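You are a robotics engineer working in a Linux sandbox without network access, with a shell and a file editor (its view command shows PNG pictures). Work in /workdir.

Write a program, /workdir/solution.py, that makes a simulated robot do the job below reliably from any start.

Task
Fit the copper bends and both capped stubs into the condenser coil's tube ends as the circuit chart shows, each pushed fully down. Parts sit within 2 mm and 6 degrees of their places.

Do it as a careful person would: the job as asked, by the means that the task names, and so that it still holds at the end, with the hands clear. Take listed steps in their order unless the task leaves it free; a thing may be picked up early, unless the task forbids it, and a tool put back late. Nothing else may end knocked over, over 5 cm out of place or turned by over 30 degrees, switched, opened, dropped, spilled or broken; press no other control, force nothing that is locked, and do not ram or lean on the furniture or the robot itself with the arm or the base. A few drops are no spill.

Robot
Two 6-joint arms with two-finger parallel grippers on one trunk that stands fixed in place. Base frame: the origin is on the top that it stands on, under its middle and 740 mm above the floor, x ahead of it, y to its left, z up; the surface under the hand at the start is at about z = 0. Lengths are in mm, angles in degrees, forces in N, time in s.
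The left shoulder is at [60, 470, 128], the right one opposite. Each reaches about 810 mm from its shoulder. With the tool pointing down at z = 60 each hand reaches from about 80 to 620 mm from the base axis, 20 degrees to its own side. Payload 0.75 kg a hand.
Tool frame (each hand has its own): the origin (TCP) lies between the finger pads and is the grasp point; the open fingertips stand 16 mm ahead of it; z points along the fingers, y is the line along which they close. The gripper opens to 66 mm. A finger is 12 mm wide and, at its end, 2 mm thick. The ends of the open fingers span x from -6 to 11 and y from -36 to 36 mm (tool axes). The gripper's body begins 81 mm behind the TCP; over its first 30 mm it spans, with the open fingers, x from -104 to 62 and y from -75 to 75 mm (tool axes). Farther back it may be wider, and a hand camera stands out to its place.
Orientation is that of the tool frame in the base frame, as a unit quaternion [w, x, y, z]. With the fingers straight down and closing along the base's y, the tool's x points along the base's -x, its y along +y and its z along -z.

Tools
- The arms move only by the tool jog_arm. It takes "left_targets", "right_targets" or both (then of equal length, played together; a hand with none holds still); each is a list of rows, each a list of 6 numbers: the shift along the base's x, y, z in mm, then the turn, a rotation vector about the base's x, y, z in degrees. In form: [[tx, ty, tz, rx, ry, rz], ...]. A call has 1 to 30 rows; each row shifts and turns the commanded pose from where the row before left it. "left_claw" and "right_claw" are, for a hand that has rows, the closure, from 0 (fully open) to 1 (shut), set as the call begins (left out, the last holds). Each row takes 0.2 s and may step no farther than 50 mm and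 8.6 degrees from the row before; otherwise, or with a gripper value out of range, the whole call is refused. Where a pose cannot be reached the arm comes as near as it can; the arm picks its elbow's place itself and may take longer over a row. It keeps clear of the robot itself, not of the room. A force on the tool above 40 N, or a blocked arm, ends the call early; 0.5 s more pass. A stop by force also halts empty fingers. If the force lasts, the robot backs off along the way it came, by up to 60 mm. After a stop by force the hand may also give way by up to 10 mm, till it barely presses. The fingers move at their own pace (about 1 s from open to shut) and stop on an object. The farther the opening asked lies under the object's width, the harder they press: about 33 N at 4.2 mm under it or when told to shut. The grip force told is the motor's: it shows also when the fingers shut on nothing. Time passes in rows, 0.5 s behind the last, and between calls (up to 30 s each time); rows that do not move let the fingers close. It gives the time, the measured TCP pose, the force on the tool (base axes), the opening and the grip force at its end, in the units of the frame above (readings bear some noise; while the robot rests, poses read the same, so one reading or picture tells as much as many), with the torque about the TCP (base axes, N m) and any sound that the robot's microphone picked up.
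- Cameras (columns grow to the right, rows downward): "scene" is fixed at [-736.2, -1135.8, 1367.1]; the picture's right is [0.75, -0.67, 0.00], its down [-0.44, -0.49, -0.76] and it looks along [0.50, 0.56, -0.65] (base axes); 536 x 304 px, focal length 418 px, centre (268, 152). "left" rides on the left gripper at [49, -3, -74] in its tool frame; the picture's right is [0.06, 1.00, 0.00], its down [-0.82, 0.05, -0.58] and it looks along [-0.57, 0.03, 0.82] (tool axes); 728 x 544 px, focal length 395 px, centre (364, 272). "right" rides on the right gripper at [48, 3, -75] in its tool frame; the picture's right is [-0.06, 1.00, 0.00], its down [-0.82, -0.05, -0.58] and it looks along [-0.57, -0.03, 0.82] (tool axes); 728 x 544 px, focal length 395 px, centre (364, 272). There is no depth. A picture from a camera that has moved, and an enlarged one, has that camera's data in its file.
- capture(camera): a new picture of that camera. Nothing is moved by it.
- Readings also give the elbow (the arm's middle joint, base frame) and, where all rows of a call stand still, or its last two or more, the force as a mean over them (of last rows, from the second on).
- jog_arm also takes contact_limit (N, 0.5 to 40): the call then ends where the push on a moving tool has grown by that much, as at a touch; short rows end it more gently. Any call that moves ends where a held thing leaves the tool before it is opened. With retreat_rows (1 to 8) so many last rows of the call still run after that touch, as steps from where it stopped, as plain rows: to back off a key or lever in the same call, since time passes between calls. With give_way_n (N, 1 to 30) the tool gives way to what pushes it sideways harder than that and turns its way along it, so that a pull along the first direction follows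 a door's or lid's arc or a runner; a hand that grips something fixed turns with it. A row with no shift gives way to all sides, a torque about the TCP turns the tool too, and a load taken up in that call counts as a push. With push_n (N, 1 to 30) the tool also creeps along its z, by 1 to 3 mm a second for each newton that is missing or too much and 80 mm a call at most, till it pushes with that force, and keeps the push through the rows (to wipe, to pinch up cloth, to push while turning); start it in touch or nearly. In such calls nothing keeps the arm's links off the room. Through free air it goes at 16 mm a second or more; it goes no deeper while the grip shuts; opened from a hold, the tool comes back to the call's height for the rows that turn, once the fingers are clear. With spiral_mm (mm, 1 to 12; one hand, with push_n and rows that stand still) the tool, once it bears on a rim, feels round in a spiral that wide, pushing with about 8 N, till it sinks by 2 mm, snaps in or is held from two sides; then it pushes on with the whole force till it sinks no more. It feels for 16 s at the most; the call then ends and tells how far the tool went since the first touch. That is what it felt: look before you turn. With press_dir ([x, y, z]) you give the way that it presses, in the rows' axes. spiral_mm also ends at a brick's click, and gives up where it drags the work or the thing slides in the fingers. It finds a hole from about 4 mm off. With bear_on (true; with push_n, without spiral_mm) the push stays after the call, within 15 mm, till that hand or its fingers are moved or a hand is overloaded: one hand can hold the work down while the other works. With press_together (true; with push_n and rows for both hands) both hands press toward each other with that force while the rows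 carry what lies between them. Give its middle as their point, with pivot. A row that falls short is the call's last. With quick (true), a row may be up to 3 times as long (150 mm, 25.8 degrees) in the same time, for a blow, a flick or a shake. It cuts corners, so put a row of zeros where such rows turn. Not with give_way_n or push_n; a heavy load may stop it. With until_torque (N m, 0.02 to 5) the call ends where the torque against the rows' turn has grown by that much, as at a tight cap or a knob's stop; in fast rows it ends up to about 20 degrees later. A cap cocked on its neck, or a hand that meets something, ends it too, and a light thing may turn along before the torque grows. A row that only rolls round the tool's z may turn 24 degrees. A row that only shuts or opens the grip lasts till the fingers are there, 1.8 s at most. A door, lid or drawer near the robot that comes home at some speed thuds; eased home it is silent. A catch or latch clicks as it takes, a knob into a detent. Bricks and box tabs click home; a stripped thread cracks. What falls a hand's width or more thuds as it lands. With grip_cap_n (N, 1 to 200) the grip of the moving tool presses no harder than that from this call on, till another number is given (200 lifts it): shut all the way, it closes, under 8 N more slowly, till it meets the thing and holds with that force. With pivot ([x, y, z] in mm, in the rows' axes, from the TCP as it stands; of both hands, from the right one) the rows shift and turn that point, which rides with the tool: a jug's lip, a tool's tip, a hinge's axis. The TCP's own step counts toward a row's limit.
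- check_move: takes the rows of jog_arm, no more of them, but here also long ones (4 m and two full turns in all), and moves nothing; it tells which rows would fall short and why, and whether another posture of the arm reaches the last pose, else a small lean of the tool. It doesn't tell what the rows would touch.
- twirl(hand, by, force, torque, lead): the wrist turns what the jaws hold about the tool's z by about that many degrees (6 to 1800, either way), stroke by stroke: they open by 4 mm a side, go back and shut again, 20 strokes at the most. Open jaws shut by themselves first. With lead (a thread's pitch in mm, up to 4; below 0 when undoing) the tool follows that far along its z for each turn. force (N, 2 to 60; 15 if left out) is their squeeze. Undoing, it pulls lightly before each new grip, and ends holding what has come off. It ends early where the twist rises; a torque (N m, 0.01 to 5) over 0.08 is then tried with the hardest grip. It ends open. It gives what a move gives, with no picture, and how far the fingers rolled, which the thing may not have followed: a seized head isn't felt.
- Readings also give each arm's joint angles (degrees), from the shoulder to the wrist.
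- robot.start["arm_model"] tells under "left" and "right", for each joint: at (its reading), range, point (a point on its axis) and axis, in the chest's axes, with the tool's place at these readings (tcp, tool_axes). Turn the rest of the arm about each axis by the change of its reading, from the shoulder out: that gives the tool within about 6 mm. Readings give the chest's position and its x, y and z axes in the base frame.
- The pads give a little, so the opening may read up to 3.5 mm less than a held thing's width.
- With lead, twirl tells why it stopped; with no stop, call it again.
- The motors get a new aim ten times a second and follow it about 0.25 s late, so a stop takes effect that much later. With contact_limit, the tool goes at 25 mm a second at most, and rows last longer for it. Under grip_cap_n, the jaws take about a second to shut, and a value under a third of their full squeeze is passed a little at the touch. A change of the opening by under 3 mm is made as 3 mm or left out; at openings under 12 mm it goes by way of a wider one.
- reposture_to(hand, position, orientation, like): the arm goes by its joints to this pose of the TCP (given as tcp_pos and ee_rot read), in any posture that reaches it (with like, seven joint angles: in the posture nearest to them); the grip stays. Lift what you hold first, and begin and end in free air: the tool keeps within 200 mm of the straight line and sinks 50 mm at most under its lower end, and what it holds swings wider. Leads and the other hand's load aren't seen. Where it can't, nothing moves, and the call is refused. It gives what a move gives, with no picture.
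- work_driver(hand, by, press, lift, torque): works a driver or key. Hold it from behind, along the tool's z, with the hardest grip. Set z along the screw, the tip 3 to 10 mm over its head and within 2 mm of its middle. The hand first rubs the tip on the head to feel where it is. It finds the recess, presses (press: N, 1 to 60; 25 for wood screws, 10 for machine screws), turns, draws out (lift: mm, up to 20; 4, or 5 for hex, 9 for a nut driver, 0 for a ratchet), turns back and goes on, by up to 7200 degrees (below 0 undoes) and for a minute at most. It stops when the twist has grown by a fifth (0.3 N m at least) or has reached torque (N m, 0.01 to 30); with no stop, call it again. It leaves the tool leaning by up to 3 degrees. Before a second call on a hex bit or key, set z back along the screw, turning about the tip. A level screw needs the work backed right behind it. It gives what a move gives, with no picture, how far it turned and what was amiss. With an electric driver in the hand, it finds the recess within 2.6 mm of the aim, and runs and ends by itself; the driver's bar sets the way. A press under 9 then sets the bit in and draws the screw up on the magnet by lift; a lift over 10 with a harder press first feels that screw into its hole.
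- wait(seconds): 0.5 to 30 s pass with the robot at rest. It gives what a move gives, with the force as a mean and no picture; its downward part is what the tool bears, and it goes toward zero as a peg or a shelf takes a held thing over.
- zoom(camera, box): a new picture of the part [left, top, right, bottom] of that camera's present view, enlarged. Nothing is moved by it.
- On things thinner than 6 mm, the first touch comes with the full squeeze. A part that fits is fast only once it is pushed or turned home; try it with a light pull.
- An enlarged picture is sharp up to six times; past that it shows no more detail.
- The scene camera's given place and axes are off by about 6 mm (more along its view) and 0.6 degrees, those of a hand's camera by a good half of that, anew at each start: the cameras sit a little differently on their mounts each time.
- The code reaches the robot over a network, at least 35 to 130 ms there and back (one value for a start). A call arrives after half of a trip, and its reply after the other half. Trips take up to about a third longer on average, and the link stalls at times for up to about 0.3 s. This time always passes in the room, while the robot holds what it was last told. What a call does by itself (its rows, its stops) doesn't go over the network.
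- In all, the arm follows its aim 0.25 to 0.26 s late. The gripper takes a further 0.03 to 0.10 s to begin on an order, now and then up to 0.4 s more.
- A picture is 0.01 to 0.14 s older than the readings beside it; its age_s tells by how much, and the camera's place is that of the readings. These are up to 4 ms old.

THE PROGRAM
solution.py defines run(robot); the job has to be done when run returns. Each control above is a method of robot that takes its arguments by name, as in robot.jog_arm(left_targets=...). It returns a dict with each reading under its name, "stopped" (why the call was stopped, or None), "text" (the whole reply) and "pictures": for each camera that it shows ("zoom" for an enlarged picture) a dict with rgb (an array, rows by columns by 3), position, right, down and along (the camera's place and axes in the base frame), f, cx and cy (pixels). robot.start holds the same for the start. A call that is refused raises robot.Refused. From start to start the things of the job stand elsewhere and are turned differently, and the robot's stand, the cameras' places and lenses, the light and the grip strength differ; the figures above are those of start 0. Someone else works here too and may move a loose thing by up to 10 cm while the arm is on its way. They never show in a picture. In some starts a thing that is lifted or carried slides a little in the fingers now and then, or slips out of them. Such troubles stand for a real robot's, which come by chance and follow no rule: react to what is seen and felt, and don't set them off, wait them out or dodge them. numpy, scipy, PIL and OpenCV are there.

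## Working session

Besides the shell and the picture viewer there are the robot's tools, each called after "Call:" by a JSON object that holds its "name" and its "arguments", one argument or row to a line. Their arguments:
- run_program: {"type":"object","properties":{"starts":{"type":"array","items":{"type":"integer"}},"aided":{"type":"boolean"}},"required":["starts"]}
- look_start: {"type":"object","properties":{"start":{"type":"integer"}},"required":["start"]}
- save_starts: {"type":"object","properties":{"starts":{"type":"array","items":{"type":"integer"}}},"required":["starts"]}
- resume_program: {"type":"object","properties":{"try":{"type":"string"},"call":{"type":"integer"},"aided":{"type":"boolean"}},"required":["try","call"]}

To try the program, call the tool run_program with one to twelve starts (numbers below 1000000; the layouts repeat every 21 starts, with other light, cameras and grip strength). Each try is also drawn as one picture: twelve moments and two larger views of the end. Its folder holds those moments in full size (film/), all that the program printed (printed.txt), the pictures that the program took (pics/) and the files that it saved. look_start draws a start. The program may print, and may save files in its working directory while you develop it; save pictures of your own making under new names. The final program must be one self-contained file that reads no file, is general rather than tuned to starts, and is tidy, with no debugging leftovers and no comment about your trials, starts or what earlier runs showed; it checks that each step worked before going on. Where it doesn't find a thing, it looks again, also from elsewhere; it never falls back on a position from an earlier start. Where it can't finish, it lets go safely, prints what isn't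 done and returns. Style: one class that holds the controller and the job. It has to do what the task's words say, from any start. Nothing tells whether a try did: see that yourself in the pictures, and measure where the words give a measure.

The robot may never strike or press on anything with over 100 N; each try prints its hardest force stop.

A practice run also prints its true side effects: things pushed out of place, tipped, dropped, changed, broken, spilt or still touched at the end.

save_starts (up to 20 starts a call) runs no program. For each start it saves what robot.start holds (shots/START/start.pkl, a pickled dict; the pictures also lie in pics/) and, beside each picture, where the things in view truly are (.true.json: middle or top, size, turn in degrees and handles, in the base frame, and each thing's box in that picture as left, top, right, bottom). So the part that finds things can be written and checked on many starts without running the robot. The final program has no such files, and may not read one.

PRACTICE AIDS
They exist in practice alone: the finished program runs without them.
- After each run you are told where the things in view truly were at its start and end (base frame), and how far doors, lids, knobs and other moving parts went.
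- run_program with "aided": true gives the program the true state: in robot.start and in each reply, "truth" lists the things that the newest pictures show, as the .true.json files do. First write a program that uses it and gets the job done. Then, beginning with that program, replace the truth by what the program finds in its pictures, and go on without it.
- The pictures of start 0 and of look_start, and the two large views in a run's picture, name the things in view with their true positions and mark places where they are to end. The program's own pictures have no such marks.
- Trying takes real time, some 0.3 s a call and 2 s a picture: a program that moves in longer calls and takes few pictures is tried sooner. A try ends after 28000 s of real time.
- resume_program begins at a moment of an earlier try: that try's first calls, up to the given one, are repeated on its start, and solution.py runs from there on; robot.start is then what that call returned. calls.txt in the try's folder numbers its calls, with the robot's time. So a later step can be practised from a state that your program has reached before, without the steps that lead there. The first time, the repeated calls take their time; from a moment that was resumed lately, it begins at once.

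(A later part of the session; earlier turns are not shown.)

```bash
cd /workdir; cat src/00_head* src/10_geometry* src/20_vision*
```

```text
"""Fits the return bends, the crossover and the two stubs into a condenser coil."""
import heapq
import itertools
from functools import lru_cache
from types import SimpleNamespace as Record

import cv2
import numpy as np
from scipy.spatial.distance import cdist
from scipy.spatial.transform import Rotation

HANDS = ("left", "right")
SIDE = {"left": 1, "right": -1}
UP = np.array([0.0, 0.0, 1.0])

PITCH = 38.0
ROW = PITCH * np.sqrt(3) / 2
ENDS = np.array([[(row - 0.5) * ROW, PITCH * (4.75 - i - 0.5 * row), 0] for row in (0, 1) for i in range(10)])
END_RIM, END_BODY, END_FOOT, END_HEIGHT = 8.76, 7.38, 6.91, 17.8
COIL_TOP = 137.0
TUBE, CHAMFER, SEAT = 6.35, 1.0, 12.0
RING, RING_WIRE, RING_HEIGHT = 6.85, 0.45, 12.4
STUB_HEIGHT, CAP, CAP_START = 64.0, 7.8, 29.5
TRAY_TOP, CUP_TOP, CUP = 10.0, 20.0, 10.6

MAST = (0, 0, 70), (-165, 0, 520)
FINGERTIP, FINGER_MIDDLE = 16.0, 2.8
TIP = np.array([FINGER_MIDDLE, 0, FINGERTIP])
COPPER, BLUE = 0.085, -0.17
EDGE_REDUNDANCY, SURE = 4.0, 0.66

JOINT_PLAY = np.array([0.08, 0.5, 0.35, 0.2, 0.12, 0.2])
ARM_SPREAD = np.r_[2, 1.2, 1.2, 3.5, 2.5, 3, [0.7] * 3, [0.3] * 3, [0.4] * 6, 2]
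COIL_SPREAD = np.array([40, 80, 4])

HOVER, TRAVEL_ROOM, FULLY_DOWN, TOUCH = 40.0, 22.0, 1.8, 11.0
COIL_VIEWS = [(-25, 150, 290, 0, 0), (-20, 90, 215, 0, 0), (0, 40, 200, 70, 0), (20, 80, 210, -170, -10),
              (-40, 170, 230, -50, 10), (-40, 110, 300, 0, 8), (10, 170, 240, 40, 0), (-10, 20, 230, 0, 0)]
CHART_FRAME = [(-39, 206), (39, 206), (-39, -206), (39, -206)]
INKS = {"paper": (1, 1, 1), "orange": (1.15, 0.78, 0.45), "brown": (0.8, 0.43, 0.3), "red": (1.03, 0.32, 0.25),
        "blue": (0.3, 0.66, 1.05)}


# ---------------------------------------------------------------- poses and kinematics

def without(things, thing):
    return [other for other in things if other is not thing]


def unit(v):
    return v / (np.linalg.norm(v, axis=-1, keepdims=True) + 1e-12)


def rot(vector):
    """Rotation matrix of a rotation vector in degrees."""
    return Rotation.from_rotvec(np.radians(np.array(vector, float))).as_matrix()


def rotvec(R):
    return np.degrees(Rotation.from_matrix(R).as_rotvec())


def pose(p=(0, 0, 0), R=np.eye(3)):
    T = np.eye(4)
    T[:3, :3], T[:3, 3] = R, p
    return T


def turn(x=0, y=0, z=0):
    """A pose that rolls about x, then pitches about y, then yaws about z."""
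    return pose(R=rot([0, 0, z]) @ rot([0, y, 0]) @ rot([x, 0, 0]))


def inv(T):
    return pose(-T[:3, :3].T @ T[:3, 3], T[:3, :3].T)


def apply(T, points):
    return np.asarray(points, float) @ T[:3, :3].T + T[:3, 3]


def nudge(T, twist, centre=None):
    """T shifted by twist[:3] and turned by twist[3:] about centre (its own origin by default)."""
    centre = T[:3, 3] if centre is None else centre
    R = rot(twist[3:])
    return pose(centre + R @ (T[:3, 3] - centre) + twist[:3], R @ T[:3, :3])


def gap(A, B):
    """The twist that takes pose B to pose A."""
    return np.r_[A[:3, 3] - B[:3, 3], rotvec(A[:3, :3] @ B[:3, :3].T)]


def shifted(T, shift):
    return pose(T[:3, 3] + shift, T[:3, :3])


def angle_between(a, b):
    return np.degrees(np.arccos(np.clip(unit(a) @ unit(b), -1, 1)))


DOWN = turn(y=180)


def arm_of(model, chest):
    """Shoulder, link lengths and joint limits of an arm in the angles that forward() uses."""
    point = np.array(model["point"]) + chest
    upper, fore = point[3] - point[1], point[5] - point[3]
    crook = np.degrees(np.arctan2(upper[:2] @ unit(fore[:2]), upper[2])) - model["at"][1]
    limits = np.array([model["range"][i] for i in (0, 1, 3, 4, 5, 6)])
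    limits += np.array([0, crook, -crook, 0, 0, 0])[:, None]
    return Record(shoulder=point[1], upper=np.linalg.norm(upper), fore=np.linalg.norm(fore),
                  hand=np.linalg.norm(model["tcp"] + chest - point[5]), limits=limits)


def forward(arm, q):
    """Tool pose, and a point and the axis of each joint, for heading, shoulder, elbow, roll, pitch, roll."""
    a = np.radians(q)
    c, s = np.cos(a), np.sin(a)
    out, side = np.array([c[0], s[0], 0]), np.array([-s[0], c[0], 0])
    elbow = arm.shoulder + arm.upper * (s[1] * out + c[1] * UP)
    fore = np.sin(a[1] + a[2]) * out + np.cos(a[1] + a[2]) * UP
    below = np.cos(a[1] + a[2]) * out - np.sin(a[1] + a[2]) * UP
    wrist = elbow + arm.fore * fore
    hinge, below = c[3] * side - s[3] * below, c[3] * below + s[3] * side
    z, x = c[4] * fore + s[4] * below, c[4] * below - s[4] * fore
    R = np.array([c[5] * x + s[5] * hinge, c[5] * hinge - s[5] * x, z]).T
    points = np.array([arm.shoulder, arm.shoulder, elbow, wrist, wrist, wrist])
    return pose(wrist + arm.hand * z, R), points, np.array([UP, side, side, fore, hinge, z])


def inverse(arm, T):
    """Joint angles for a tool pose, elbow up. Out of reach, the elbow comes out straight."""
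    y, z = T[:3, 1], T[:3, 2]
    d = T[:3, 3] - arm.hand * z - arm.shoulder
    heading, span = np.arctan2(d[1], d[0]), np.linalg.norm(d)
    lift = np.arccos(np.clip((arm.upper ** 2 + span ** 2 - arm.fore ** 2) / (2 * arm.upper * span), -1, 1))
    shoulder = np.arccos(d[2] / span) - lift
    out = np.array([np.cos(heading), np.sin(heading), 0])
    side = np.array([-out[1], out[0], 0])
    fore = unit(d - arm.upper * (np.sin(shoulder) * out + np.cos(shoulder) * UP))
    below = (fore @ UP) * out - (fore @ out) * UP
    roll = np.arctan2(z @ side, z @ below)
    hinge = np.cos(roll) * side - np.sin(roll) * below
    return np.degrees([heading, shoulder, np.arctan2(fore @ out, fore[2]) - shoulder, roll,
                       np.arccos(np.clip(fore @ z, -1, 1)), np.arctan2(T[:3, 0] @ hinge, y @ hinge)])


# ---------------------------------------------------------------- pictures and outlines

def colours(rgb):
    """Per pixel: brightness, two colour differences, and how far the hue lies toward copper."""
    sharp = cv2.GaussianBlur(rgb.astype(np.float32), (0, 0), 0.6)
    soft = cv2.GaussianBlur(sharp, (0, 0), 0.5)
    warm = (soft[..., 0] - soft[..., 2]) / (soft.sum(2) + 40)
    grey = (soft.sum(2) > 250) & (abs(warm) < 0.07)
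    if grey.sum() > 500:
        warm -= np.median(warm[grey])
    return np.dstack([sharp.mean(2), 1.2 * (sharp[..., 0] - sharp[..., 2]),
                      1.2 * (sharp[..., 0] - sharp[..., 1]), warm])


def project(view, points, camera=None):
    camera = view.camera if camera is None else camera
    local = (points - camera[:3, 3]) @ camera[:3, :3]
    return local[..., :2] / np.maximum(local[..., 2:], 1) * view.f + view.centre


def depth(view, points):
    return (points - view.camera[:3, 3]) @ view.camera[:3, 2]


def in_picture(view, points, border=4):
    pixels = project(view, points)
    return (depth(view, points) > 20) & (pixels >= border).all(-1) & (pixels < view.size - border).all(-1)


def on_level(view, pixels, z, camera=None):
    """Where the rays through these pixels meet the height z."""
    camera = view.camera if camera is None else camera
    flat = (np.asarray(pixels, float) - view.centre) / view.f
    rays = np.concatenate([flat, np.ones_like(flat[..., :1])], -1) @ camera[:3, :3].T
    return camera[:3, 3] + rays * (z - camera[2, 3]) / np.minimum(rays[..., 2:], -1e-3)


def sample(image, pixels):
    """Nearest pixel values, the border repeated."""
    return image[np.clip(np.rint(pixels[..., 1]), 0, image.shape[0] - 1).astype(int),
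                 np.clip(np.rint(pixels[..., 0]), 0, image.shape[1] - 1).astype(int)]


def copper_mask(view):
    mask = (view.colours[..., 3] > COPPER).astype(np.uint8)
    return cv2.morphologyEx(mask, cv2.MORPH_CLOSE, np.ones((3, 3), np.uint8))


def blob_centres(mask, least=100):
    hulls = [cv2.convexHull(c) for c in cv2.findContours(mask, cv2.RETR_EXTERNAL, cv2.CHAIN_APPROX_NONE)[0]]
    moments = [m for m in map(cv2.moments, hulls) if m["m00"] > least]
    return np.array([[m["m10"] / m["m00"], m["m01"] / m["m00"]] for m in moments]).reshape(-1, 2)


def find_edges(view, pixels, normals, reach, blue, lenient):
    """Offset along each normal to the nearest outline of copper (or of blue plastic); nan where none is.

    lenient: any other sharp edge will do where there is no such outline."""
    steps = np.arange(-np.ceil(reach) - 5, np.ceil(reach) + 5.01, 0.5)
    at = (pixels[:, None] + steps[:, None] * normals[:, None]).astype(np.float32)
    profile = cv2.remap(view.colours, at[..., 0], at[..., 1], cv2.INTER_LINEAR, borderMode=cv2.BORDER_REPLICATE)
    hue = np.where(blue[:, None], COPPER + BLUE - profile[..., 3], profile[..., 3])
    k = np.arange(10, len(steps) - 10)
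    inside = np.maximum.reduce([hue[:, k - j] for j in (2, 4, 6, 8)])
    outside = np.maximum.reduce([hue[:, k + j] for j in (4, 6, 8)])
    slope = np.pad(np.linalg.norm(profile[:, 2:, :3] - profile[:, :-2, :3], axis=2), ((0, 0), (1, 1)))
    fitting = (inside > COPPER) & (outside < COPPER - 0.02) & (inside - outside > 0.05) & (slope[:, k] > 3)
    score = np.maximum(fitting * (1 - np.clip(hue[:, k + 3] * 5, 0, 0.8)), 0.2 * lenient * (slope[:, k] > 6))
    score *= (slope[:, k] >= slope[:, k - 1]) & (slope[:, k] > slope[:, k + 1])
    score *= np.minimum(slope[:, k], 25) * np.exp(-0.5 * (steps[k] / reach) ** 2)
    row, best = np.arange(len(pixels)), k[score.argmax(1)]
    before, peak, after = slope[row, best - 1], slope[row, best], slope[row, best + 1]
    offset = steps[best] + 0.25 * (before - after) / np.minimum(before - 2 * peak + after, -1e-6)
    return np.where(score.max(1) > 0, offset, np.nan)


def hidden(eye, points, balls):
    """Which points lie in line with one of the balls (rows of x, y, z, radius)."""
    if len(balls) == 0 or len(points) == 0:
        return np.zeros(len(points), bool)
    to_ball = balls[:, :3] - eye
    return ((to_ball ** 2).sum(1) - (unit(points - eye) @ to_ball.T) ** 2 < (balls[:, 3] + 0.7) ** 2).any(1)


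def by_fingers(view, points):
    """Which points are in line with a finger, as the hand's own camera sees them."""
    local = apply(view.eye @ inv(view.camera), points)
    ahead = unit(local - view.eye[:3, 3])[:, None] * np.arange(30, 130, 2.0)[:, None] + view.eye[:3, 3]
    back, out = FINGERTIP - ahead[..., 2], abs(ahead[..., 1]) - view.width / 2
    inside = ((back > -1) & (out > 0.11 * back - 0.5) & (out < 3.5 + 0.47 * back)
              & (abs(ahead[..., 0] - FINGER_MIDDLE) < 5.8 + 0.38 * back))
    return inside.any(1)


def beside_fingers(view):
    """Which pixels of a hand camera's picture aren't taken up by the fingers."""
    width, height = view.size
    flat = (np.stack(np.meshgrid(np.arange(4, width, 8), np.arange(4, height, 8)), -1) - view.centre) / view.f
    covered = by_fingers(view, apply(view.camera, np.dstack([flat, np.ones(flat.shape[:2])]).reshape(-1, 3)))
    return cv2.resize(covered.reshape(flat.shape[:2]).astype(np.float32), (width, height)) < 0.05


def circle(count):
    a = np.arange(count) * 2 * np.pi / count
    return np.c_[np.cos(a), np.sin(a), 0 * a]


def coil_outline(eye, ends):
    """Points, normals, tangents and weights of the outline of these tube ends, in the coil's frame."""
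    centres, ring = ENDS[ends][:, None], circle(28)
    facing = unit((eye - centres)[..., :2])

    def misses(points, below, radius):
        ray = points - eye
        cut = eye + ray * (-below - eye[2]) / ray[..., 2:]
        return np.linalg.norm((cut - centres)[..., :2], axis=-1) > radius + 0.25

    pieces = []
    rim = centres + END_RIM * ring
    seen = np.all([misses(rim, below, END_BODY) for below in (3, 6, 10, 14, END_HEIGHT)], 0)
    pieces.append((rim, ring, np.cross(ring, UP), 1.0, seen))
    foot = centres + END_FOOT * ring - END_HEIGHT * UP
    seen = misses(foot, 0, END_RIM) & misses(foot, 8, END_BODY) & ((facing * ring[:, :2]).sum(-1) > 0.5)
    pieces.append((foot, ring, np.cross(ring, UP), 0.3, seen))
    across = np.concatenate([-facing[..., 1:], facing[..., :1], 0 * facing[..., :1]], -1) * [[1], [-1]]
    for below in (5, 7, 9, 11):
        flank = centres + END_BODY * across - below * UP
        pieces.append((flank, across, UP, 1.0, misses(flank, 0, END_RIM)))
    columns = [[np.broadcast_to(v, p.shape)[seen] for v in (p, n, t)] + [np.full(seen.sum(), w)]
               for p, n, t, w, seen in pieces]
    points, normals, tangents, weights = (np.concatenate(c) for c in zip(*columns))
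    return points, normals, tangents, weights, np.zeros(len(points), bool)


def camera_shift(view, brightness):
    """How far a hand camera sits from its given place, told by the open fingers. The view is in the tool frame."""
    edges = [([-1.9, 33, 16], [7.6, 33, 16], [0, -1, 1]), ([-1.9, 33, 16], [-11.4, 35.8, -9], [-1, -1, 0]),
             ([7.6, 36.3, 16], [10.7, 42.3, 1], [1, 0, 0.4])]
    points, outward = [], []
    for first, last, normal in np.r_[edges, np.array(edges) * [1, -1, 1]]:
        along = unit(project(view, last) - project(view, first))
        across = np.array([-along[1], along[0]])
        points += list(np.linspace(first, last, 14)[2:-2])
        outward += [across * np.sign(across @ (project(view, first + normal) - project(view, first)))] * 10
    shift = np.zeros(3)
    for step, count, apart in ((1, 13, 3), (0.2, 6, 0.8)):
        steps = np.arange(-count, count + 1) * step
        shifts = shift + np.stack(np.meshgrid(steps, steps, steps), -1).reshape(-1, 3)
        pixels = project(view, np.array(points) - shifts[:, None])
        inner, outer = (cv2.remap(brightness, (pixels + side * np.array(outward)).astype(np.float32), None,
                                  cv2.INTER_LINEAR) for side in (-apart, apart))
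        shift = shifts[(np.clip(outer - inner, -20, 120 / apart) * (inner < 120)).mean(1).argmax()]
    return shift


def outline_length(view, points):
    """About how many mm of outline these points of it stand for, as the view shows them."""
    if len(points) == 0:
        return 0
    flat = project(view, points) * depth(view, points).mean() / view.f
    return 2 * (1 / np.clip(1 - cdist(flat, flat) / 2, 0, 1).sum(1)).sum()


def fit(view, outline, T, spread, centre, reaches, covers=(), lenient=True):
    """Moves pose T so that the outline lies on the edges in the view. Gives None where too few are found.

    spread: how far T may be off (mm, degrees about centre), or the inverse of its covariance.
    reaches: search distances of the passes, in mm. covers: balls that may hide the outline."""
    prior = np.diag(1 / np.array(spread, float) ** 2) if np.ndim(spread) == 1 else spread
    start, total, eye, R = T, np.zeros(6), view.camera[:3, 3], view.camera[:3, :3]
    for reach in reaches:
        features = outline(apply(inv(T), eye))
        world = apply(T, features[0])
        keep = in_picture(view, world) & (depth(view, world) < 520)
        keep &= ~by_fingers(view, world) & ~hidden(eye, world, covers)
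        if keep.sum() < 12:
            return None
        world, points, normals, tangents, weights, blue = (column[keep] for column in (world, *features))
        pixels, size = project(view, world), view.f / np.median(depth(view, world))
        along = unit(project(view, world + 0.1 * tangents @ T[:3, :3].T) - pixels)
        outward = np.c_[-along[:, 1], along[:, 0]]
        outward *= np.sign(((project(view, world + 0.1 * normals @ T[:3, :3].T) - pixels) * outward).sum(1))[:, None]
        window, grain = max(2.5, reach * size), max(0.5, 0.12 * size)
        offset = find_edges(view, pixels, outward, window, blue, lenient and reach < 1.5)
        found = ~np.isnan(offset)
        if found.sum() < 12:
            return None
        edges = pixels + np.nan_to_num(offset)[:, None] * outward
        for step in range(5):
            world = apply(T, points)
            local = (world - eye) @ R
            slide = np.c_[outward, -(outward * local[:, :2]).sum(1) / local[:, 2]] * view.f / local[:, 2:] @ R.T
            jacobian = np.c_[slide, np.radians(np.cross(world - centre - total[:3], slide))]
            error = ((edges - project(view, world)) * outward).sum(1)
            scale = max(grain, 0.5 * window * 0.7 ** step)
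            weight = found * weights / (scale ** 2 + error ** 2) / EDGE_REDUNDANCY
            information = jacobian.T @ (jacobian * weight[:, None])
            total += np.linalg.solve(information + prior, jacobian.T @ (weight * error) - prior @ total)
            T = nudge(start, total, centre)
    close, main = found & (abs(error) < 2.4 * grain), weights == 1
    return Record(pose=T, information=information, moved=total, length=outline_length(view, world[close]),
                  share=outline_length(view, world[close & main]) / max(1, outline_length(view, world[main])))


def best_of(results):
    """The one of several sure fits that explains the most outline, or None."""
    sure = [result for result in results if result is not None and result.share > SURE]
    return max(sure, key=lambda result: result.length * result.share, default=None)
```

```bash
cd /workdir; cat src/25_parts* src/27_chart* src/30_room*
```

```text
# ---------------------------------------------------------------- the parts

def u_tube(name, span, height):
    """A U-shaped tube. Its frame: the origin between the tips, x along the span, z toward the apex."""
    radius = span / 2
    leg = height - TUBE - radius
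    a = np.linspace(0, np.pi, int(np.pi * radius / 1.5))
    z = np.arange(CHAMFER, leg - 0.5, 1.5)
    rising = np.c_[0 * z + radius, 0 * z, z]
    line = np.r_[rising, np.c_[radius * np.cos(a), 0 * a, leg + radius * np.sin(a)], rising[::-1] * [-1, 1, 1]]
    return Record(name=name, span=span, height=height, line=line, radii=np.full(len(line), TUBE),
                  colour=np.full(len(line), "copper"), yaws=(0, 180))


def stub(colour):
    """A straight tube with a plastic cap. Its frame: the origin at the tip, z toward the cap."""
    z = np.r_[np.arange(CHAMFER, CAP_START - 1), np.linspace(CAP_START, STUB_HEIGHT - 2, 33)]
    return Record(name=colour + " stub", span=0, height=STUB_HEIGHT, line=np.c_[0 * z, 0 * z, z],
                  radii=np.where(z < CAP_START, TUBE, CAP), colour=np.where(z < CAP_START, "copper", colour),
                  yaws=range(0, 360, 30))


def first_hit(eye, points, line, axes, radii):
    """How far behind each point its ray from the eye meets a tube with this centre line; infinite where it doesn't."""
    rays, centres = unit(points - eye), line - eye
    slope = rays @ axes.T
    to_disc = (centres * axes).sum(1) / np.where(abs(slope) < 0.01, 0.01, slope)
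    in_disc = np.linalg.norm(rays[:, None] * to_disc[..., None] - centres, axis=2) < radii
    along = rays @ centres.T
    half_chord = radii ** 2 - (centres ** 2).sum(1) + along ** 2
    in_ball = (half_chord > 0) & (abs(slope) < 0.25) & (np.arange(len(line)) % max(1, len(line) - 1) > 0)
    hits = np.minimum(np.where(in_disc, to_disc, np.inf), np.where(in_ball, along - np.sqrt(abs(half_chord)), np.inf))
    return hits.min(1) - np.linalg.norm(points - eye, axis=1)


def part_outline(eye, part, sunk=0):
    """Points, normals, tangents and weights of a part's outline in its own frame, and which of them are blue."""
    line, axes, count = part.line, unit(np.gradient(part.line, axis=0)), len(part.line)
    to_eye = eye - line
    end_on = abs((unit(to_eye) * axes).sum(1))
    to_eye -= (to_eye * axes).sum(1, keepdims=True) * axes
    lean = np.minimum(part.radii[:, None] / np.linalg.norm(to_eye, axis=1, keepdims=True), 1)
    across = np.cross(axes, unit(to_eye)) * np.sqrt(1 - lean ** 2)
    normals = np.r_[unit(to_eye) * lean + across, unit(to_eye) * lean - across]
    index, tangents, ring = np.tile(np.arange(count), 2), np.r_[axes, axes], circle(24)
    turning = [k for k in range(1, count - 1) if end_on[k] > max(0.99, end_on[k - 1], end_on[k + 1])]
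    cap_rim = list(np.flatnonzero(np.diff(part.radii)) + 1)
    for k in [0, count - 1] + cap_rim + turning:
        around = ring @ [np.cross([0, 1, 0], axes[k]), [0, 1, 0], axes[k]]
        normals, tangents = np.r_[normals, around], np.r_[tangents, np.cross(around, axes[k])]
        index = np.r_[index, [k] * len(ring)]
    points, blue = line[index] + part.radii[index, None] * normals, part.colour[index] == "blue"
    rings = np.unique([[side * part.span / 2, 0, RING_HEIGHT] for side in (1, -1)], axis=0)
    tube = line, axes, part.radii - 0.15
    behind = np.minimum(first_hit(eye, points, *tube),
                        first_hit(eye, points, rings, 0 * rings + UP, RING + RING_WIRE - 0.15))
    keep = (behind > np.where(np.isin(index, cap_rim), 1.5, 200)) & (points[:, 2] > sunk)
    wire = (rings[:, None] + RING * ring).reshape(-1, 3)
    around = np.tile(np.cross(ring, UP), (len(rings), 1))
    aside = unit(np.cross(around, wire - eye))
    wire, around, aside = np.r_[wire, wire], np.r_[around, around], np.r_[aside, -aside]
    hit = first_hit(eye, wire + 2 * RING_WIRE * aside, *tube)
    shown = (abs(hit - 5) < 8.5) & (first_hit(eye, wire, *tube) > 0) & ((wire + aside)[:, 2] > sunk)
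    return (np.r_[points[keep], (wire + RING_WIRE * aside)[shown]], np.r_[normals[keep], -aside[shown]],
            np.r_[tangents[keep], around[shown]], np.r_[np.ones(keep.sum()), np.full(shown.sum(), 0.7)],
            np.r_[blue[keep], np.zeros(shown.sum(), bool)])


def lying(yaw):
    return turn(x=90, z=yaw)


def underside(part, T):
    """The height of a part's lowest point."""
    slope = np.minimum(abs(unit(np.gradient(part.line, axis=0)) @ T[2, :3]), 1)
    return (apply(T, part.line)[:, 2] - part.radii * np.sqrt(1 - slope ** 2) - CHAMFER * slope).min()


def resting_poses(part):
    """The ways a part can stand, lean or lie, with its middle over the origin."""
    turns = [turn(z=yaw) for yaw in range(0, 180 if part.span else 1, 10)]
    turns += [turn(y=15, z=yaw) for yaw in range(0, 360, 15 if part.span else 45)]
    poses = [T @ pose(-part.height / 2 * UP) for T in turns + [lying(yaw) for yaw in range(0, 360, 12)]]
    return [shifted(T, -underside(part, T) * UP) for T in poses]


def middle_of(part, T):
    return apply(T, part.height / 2 * UP)


def match_shape(view, evidence, part, spot, poses):
    """Scores each resting pose near the spot. Gives (score, pose) pairs, the best first.

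    evidence: a picture for each colour, 1 where that shows, -1 where it doesn't, and 0 where it can't be told."""
    eye, scale, size, shades = view.camera[:3, 3], 1.25, int(part.span * 0.4) + 32, [part.colour[-1], "copper"]
    z = unit(spot + 20 * UP - eye)
    x = unit(np.cross(view.camera[:3, 1], z))
    facing = Record(camera=pose(eye, np.array([x, np.cross(z, x), z]).T), centre=np.array([size, size]),
                    f=np.linalg.norm(spot + 20 * UP - eye) / scale)
    grid = np.stack(np.meshgrid(*[np.arange(-size - 20, size + 21.0)] * 2, facing.f), -1)[:, :, 0]
    pixels = project(view, apply(facing.camera, grid)).astype(np.float32)
    crops = [cv2.remap(evidence[shade], pixels, None, cv2.INTER_LINEAR) for shade in shades]

    def stroke(points, width):
        line = np.rint(16 * (project(facing, points) - project(facing, centre) + size)).astype(np.int32)
        return cv2.polylines(np.zeros((2 * size + 1,) * 2, np.float32), [line], False, 1, int(width / scale), shift=4)

    results = []
    for T in poses:
        T = shifted(T, spot)
        centre, main = middle_of(part, T), apply(T, part.line[part.colour == shades[0]][3:-3])
        body = stroke(main, 1.8 * part.radii[-1])
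        near = cv2.dilate(body, np.ones((3, 3), np.uint8))
        halo = stroke(main, 3.6 * part.radii[-1]) - near
        rest = 0 * body if part.span else stroke(apply(T, part.line[16:-36]), 1.5 * TUBE) * (1 - near)
        area = body.sum() + rest.sum()
        scores = cv2.matchTemplate(crops[0], 0.6 * body / area - 0.4 * halo / halo.sum(), cv2.TM_CCORR)
        if not part.span:
            end_on, fallen = 1 - np.linalg.norm(np.cross(T[:3, 2], z)), T[2, 2] < 0.99
            scores += cv2.matchTemplate(crops[1], 0.6 * rest / area, cv2.TM_CCORR) - 0.15 * end_on - 0.06 * fallen
        _, score, _, at = cv2.minMaxLoc(scores)
        results.append((score, shifted(T, on_level(facing, np.array(at) - 20 + size, centre[2]) - centre)))
    return sorted(results, key=lambda result: -result[0])


# ---------------------------------------------------------------- the circuit chart

def inks_at(view, to_picture, points):
    """The name of the ink at each of these points of the chart's diagram."""
    def colour(at):
        return sample(view.rgb, cv2.perspectiveTransform(np.array([at])[..., :2], to_picture)[0])

    tones = colour(points) / np.median(colour(box_points((-32, -190, 0), (32, 190, 0), 8)), 0)
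    return np.array(list(INKS))[cdist(tones, list(INKS.values())).argmin(1)]


def read_circuit(view):
    """The parts and their tube ends as a picture of the chart shows them. None unless each end has one part."""
    lines = cv2.morphologyEx(view.colours[..., 0], cv2.MORPH_BLACKHAT, np.ones((7, 7))) > 9
    for contour in cv2.findContours(lines.astype(np.uint8), cv2.RETR_LIST, cv2.CHAIN_APPROX_NONE)[0]:
        corners = cv2.approxPolyDP(contour, 8, True)[:, 0]
        if len(corners) != 4 or cv2.contourArea(corners) < 8000:
            continue
        spots = on_level(view, corners, COIL_TOP)
        order = [k for pair in np.argsort(-spots[:, 1]).reshape(2, 2) for k in pair[np.argsort(spots[pair, 0])]]
        to_picture = cv2.getPerspectiveTransform(np.float32(CHART_FRAME), np.float32(corners[order]))
        stubs = {"blue": BLUE_STUB, "red": RED_STUB}
        circuit = [(stubs[ink], (end,)) for end, ink in enumerate(inks_at(view, to_picture, ENDS)) if ink in stubs]
        for (part, ink), ends in itertools.product(((BEND, "orange"), (CROSSOVER, "brown")),
                                                   itertools.combinations(np.argsort(-ENDS[:, 1]).tolist(), 2)):
            first, last = ENDS[list(ends)]
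            if abs(np.linalg.norm(last - first) - part.span) < 1:
                inks = inks_at(view, to_picture, np.linspace(first + 7 * unit(last - first),
                                                             last - 7 * unit(last - first), 9))
                if inks[0] == inks[-1] == ink and "paper" not in inks:
                    circuit.append((part, ends))
        if sorted(end for _, ends in circuit for end in ends) == list(range(len(ENDS))):
            return sorted(circuit, key=lambda link: (not link[0].span, link[0].span))
    return None


# ---------------------------------------------------------------- keeping clear

def box_points(low, high, step):
    """Points all over the faces of a box."""
    axes = [np.linspace(a, b, int(np.ceil((b - a) / step)) + 1) for a, b in zip(low, high)]
    grid = np.stack(np.meshgrid(*axes), -1).reshape(-1, 3)
    return grid[((grid == low) | (grid == high)).any(1)]


def with_radius(points, radius):
    return np.c_[points, np.broadcast_to(radius, len(points))]


@lru_cache(None)
def gripper_balls(width):
    """The gripper at this opening as balls (x, y, z, radius) in the tool frame, the more padded the farther back."""
    finger = []
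    for back in (0, 3, 7, 12, 18, 25, 33, 42, 52, 62, 76):
        flare = 0.38 * back if back < 70 else 14
        finger += [[x, width / 2 + y, FINGERTIP - back] for y in (0.11 * back, min(2.5 + 0.47 * back, 28))
                   for x in np.linspace(-2 - flare, 7.6 + flare, 3 + int(flare / 5))]
    rail = box_points((-18, -77, -104), (20, 77, -73), 16)
    housing = [[x, y, z, 10] for y in (-12, 12)
               for x, z in ((-101, -103), (-107, -120), (-82, -113), (-62, -124), (-100, -142), (-45, -138))]
    balls = np.r_[with_radius(np.r_[finger, np.array(finger) * [1, -1, 1], rail], 0), housing,
                  [[51, 0, -87, 14], [32, 0, -92, 8], [0, 0, -130, 38], [0, 0, -165, 40], [0, 0, -200, 36]]]
    balls[:, 3] += 0.03 * np.hypot(balls[:, 0] - FINGER_MIDDLE, balls[:, 2] - FINGERTIP)
    return balls


def moved(T, balls):
    return np.c_[apply(T, balls[:, :3]), balls[:, 3]]


def lowest(balls):
    return (balls[:, 2] - balls[:, 3]).min()


def part_balls(part, T):
    return moved(T, with_radius(part.line, part.radii)[::2])


def box_distance(points, T, half):
    outside = abs((points - T[:3, 3]) @ T[:3, :3]) - half
    return np.linalg.norm(np.maximum(outside, 0), axis=1) + np.minimum(outside.max(1), 0)


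def rod_distance(points, first, last, radius):
    along = np.subtract(last, first)
    share = np.clip((points - first) @ along / (along @ along), 0, 1)
    return np.linalg.norm(points - first - share[:, None] * along, axis=1) - radius


def fixtures(coil):
    """The boxes, rods and cups that stand fast: the coil with its clamps, trays, charts and wall, and the robot."""
    foot = coil @ pose(-COIL_TOP * UP)
    boxes = [(pose([0, 0, 76]), (36, 218, 43.5)), (pose([0, 0, 68.5]), (25.3, 190, 68.5)),
             (pose([-140, 0, 3]), (12, 40, 4)), (pose([400, 0, 400]), (50, 900, 400))]
    rods = [((0, 0, 0), (0, 0, 1), 56), ((0, 0, 0), MAST[0], 38), (*MAST, 25), (MAST[1], (-60, 0, 640), 60)]
    cups = [[-115.5, -225, 0], [-115.5, -291, 0]]
    for side in (1, -1):
        boxes += [(pose([0, side * 235, 18]), (44, 28, 18)), (pose([0, side * 235, 40]), (18, 22, 8)),
                  (pose([-140, side * 170, TRAY_TOP / 2]), (44, 135, TRAY_TOP / 2)),
                  (pose([200, side * 457, 133]) @ turn(z=side * 107), (210, 97, 133))]
        cups += [[x, side * y, 0] for x in (-115.5, -164) for y in (51, 89, 135, 173)] + [[-164, side * 260, 0]]
    boxes = [(foot @ T, np.array(half)) for T, half in boxes]
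    for side in (1, -1):
        boxes += [(pose([60, side * 470, 4]) @ turn(z=yaw), np.array([100, 42, 6])) for yaw in (0, 45, 90, 135)]
        boxes += [(pose([-85, side * 470, 28]), np.array([75, 55, 30]))]
        rods += [((60, side * 470, 0), (60, side * 470, 50), 74), ((60, side * 470, 50), (60, side * 470, 130), 55)]
    return Record(boxes=boxes, rods=rods, cups=apply(foot, cups)[:, :2])


def distance_to(room, points, balls=(), floor=True):
    """Distance from each point to the table, the fixtures and these further balls."""
    middle = (points.max(0) + points.min(0))[None] / 2
    reach = np.linalg.norm(points - middle, axis=1).max() + 75
    beside, above = cdist(points[:, :2], room.cups).min(1) - CUP, points[:, 2] - CUP_TOP
    distances = [np.where((beside > 0) & (above > 0), np.hypot(beside, above), np.maximum(beside, above))]
    distances += [points[:, 2]] * floor + [rod_distance(points, *rod) for rod in room.rods]
    distances += [box_distance(points, *box) for box in room.boxes if box_distance(middle, *box)[0] < reach]
    balls = np.reshape(balls, (-1, 4))
    balls = balls[np.linalg.norm(balls[:, :3] - middle, axis=1) < reach]
    if len(balls):
        distances.append((cdist(points, balls[:, :3]) - balls[:, 3]).min(1))
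    return np.min(distances, 0)


# ---------------------------------------------------------------- ways to hold the parts

def grasps_for(part):
    """Tool poses in the part's frame, the best first. With a straight one, the part can be pushed home."""
    grasps = []

    def add(place, bite, width, opening, cost, straight=False):
        for flip in (0, 180):
            tool = place @ turn(z=flip) @ DOWN @ pose([-FINGER_MIDDLE, 0, bite - FINGERTIP])
            fingers = apply(tool, gripper_balls(opening)[gripper_balls(opening)[:, 2] > -40, :3])
            swept = np.concatenate([fingers - back * tool[:3, 2] for back in (0, 4, 8, 14)])
            blind = straight * np.clip((tool[2, 0] + 0.2) * 4, 0, 1.5)
            tight = max(0, 3 - (cdist(swept, part.line) - part.radii).min())
            if tight > 2.5:
                return
            clears_table = lowest(moved(tool, gripper_balls(opening))) > 0
            grasps.append(Record(tool=tool, width=width, opening=opening, cost=cost + blind + tight, straight=straight,
                                 raises=clears_table and abs(tool[2, 1]) < 0.1 and -0.72 < tool[2, 2] < -0.5
                                 and cost == (2.5 if part.span == PITCH else 4)))

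    if not part.span:
        for yaw in range(0, 180, 30):
            for pitch in (0, 12, -12, 25, -25):
                add(pose((part.height - 9) * UP) @ turn(y=pitch, z=yaw), 13, 2 * CAP, 30, abs(pitch) // 20, True)
            for pitch in (53, -53):
                add(pose((part.height - 18) * UP) @ turn(y=pitch, z=yaw), 5, 2 * CAP, 28, 4, True)
            for (z, width), side, pitch in itertools.product(((7, TUBE), (21, TUBE), (37, CAP), (55, CAP)), (1, -1),
                                                             (55, 72, 90, 108, 125)):
                add(pose(z * UP) @ turn(y=side * pitch, z=yaw), 5, 2 * width, 2 * width + 10,
                    4.2 + abs(z - 30) / 20 + abs(pitch - 90) / 30)
        return sorted(grasps, key=lambda grasp: grasp.cost)
    radius = part.span / 2

    def on_arc(angle):
        return pose((part.height - TUBE - radius) * UP) @ turn(y=angle) @ pose(radius * UP)

    for angle, roll in itertools.product((0, 14, -14, 27, -27), (0, 10, -10, 22, -22)):
        add(on_arc(angle) @ turn(x=roll), 11, 2 * TUBE, 26, abs(angle) // 20 * 0.6 + abs(roll) / 7, abs(roll) < 15)
    for lean in [0] + [side * lean for side in (1, -1) for lean in (12, 20, 28, 36, 45, 53, 70, 90, 110, 128)]:
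        across, bite = turn(x=lean) @ turn(z=90), 7 if abs(lean) < 40 else 4
        if part.span < 45:
            add(pose((8 + bite) * UP) @ across, bite, part.span + 2 * TUBE, 63, 2.5)
            add(pose((8 + bite) * UP) @ across, bite, part.span + 2 * TUBE, 57, 4)
        for side in (1, -1):
            add(pose([side * radius, 0, 13]) @ across, bite, 2 * TUBE, 22, 4)
    spots = [on_arc(angle) for angle in range(-80, 81, 20)]
    spots += [pose([side * radius, 0, 11]) @ turn(y=side * 90) for side in (1, -1)]
    rolls = [0] + [side * roll for side in (1, -1) for roll in (30, 55, 76, 90, 104)]
    for spot, roll, pitch in itertools.product(spots, rolls, (0, 14, -14, 24, -24, 34, -34, 45, -45)):
        add(spot @ turn(x=roll) @ turn(y=pitch), 4.5, 2 * TUBE, 23, 4 + abs(pitch) / 30 + 0.7 * (roll % 90 > 0))
    return sorted(grasps, key=lambda grasp: grasp.cost)


def gripping_pose(item, grasp):
    """The tool's pose for a grasp, lifted so that the fingertips just reach what the part rests on, and that lift."""
    T = item.pose @ grasp.tool
    lift = max(0, underside(item.part, item.pose) - lowest(moved(T, gripper_balls(grasp.opening))) - 0.7)
    return shifted(T, lift * UP), lift


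BEND, CROSSOVER = u_tube("short bend", PITCH, 43.0), u_tube("crossover", 2 * ROW, 66.0)
RED_STUB, BLUE_STUB = stub("red"), stub("blue")
PARTS = (RED_STUB, BLUE_STUB, CROSSOVER, BEND)
for kind in PARTS:
    kind.resting, kind.grasps = resting_poses(kind), grasps_for(kind)
```

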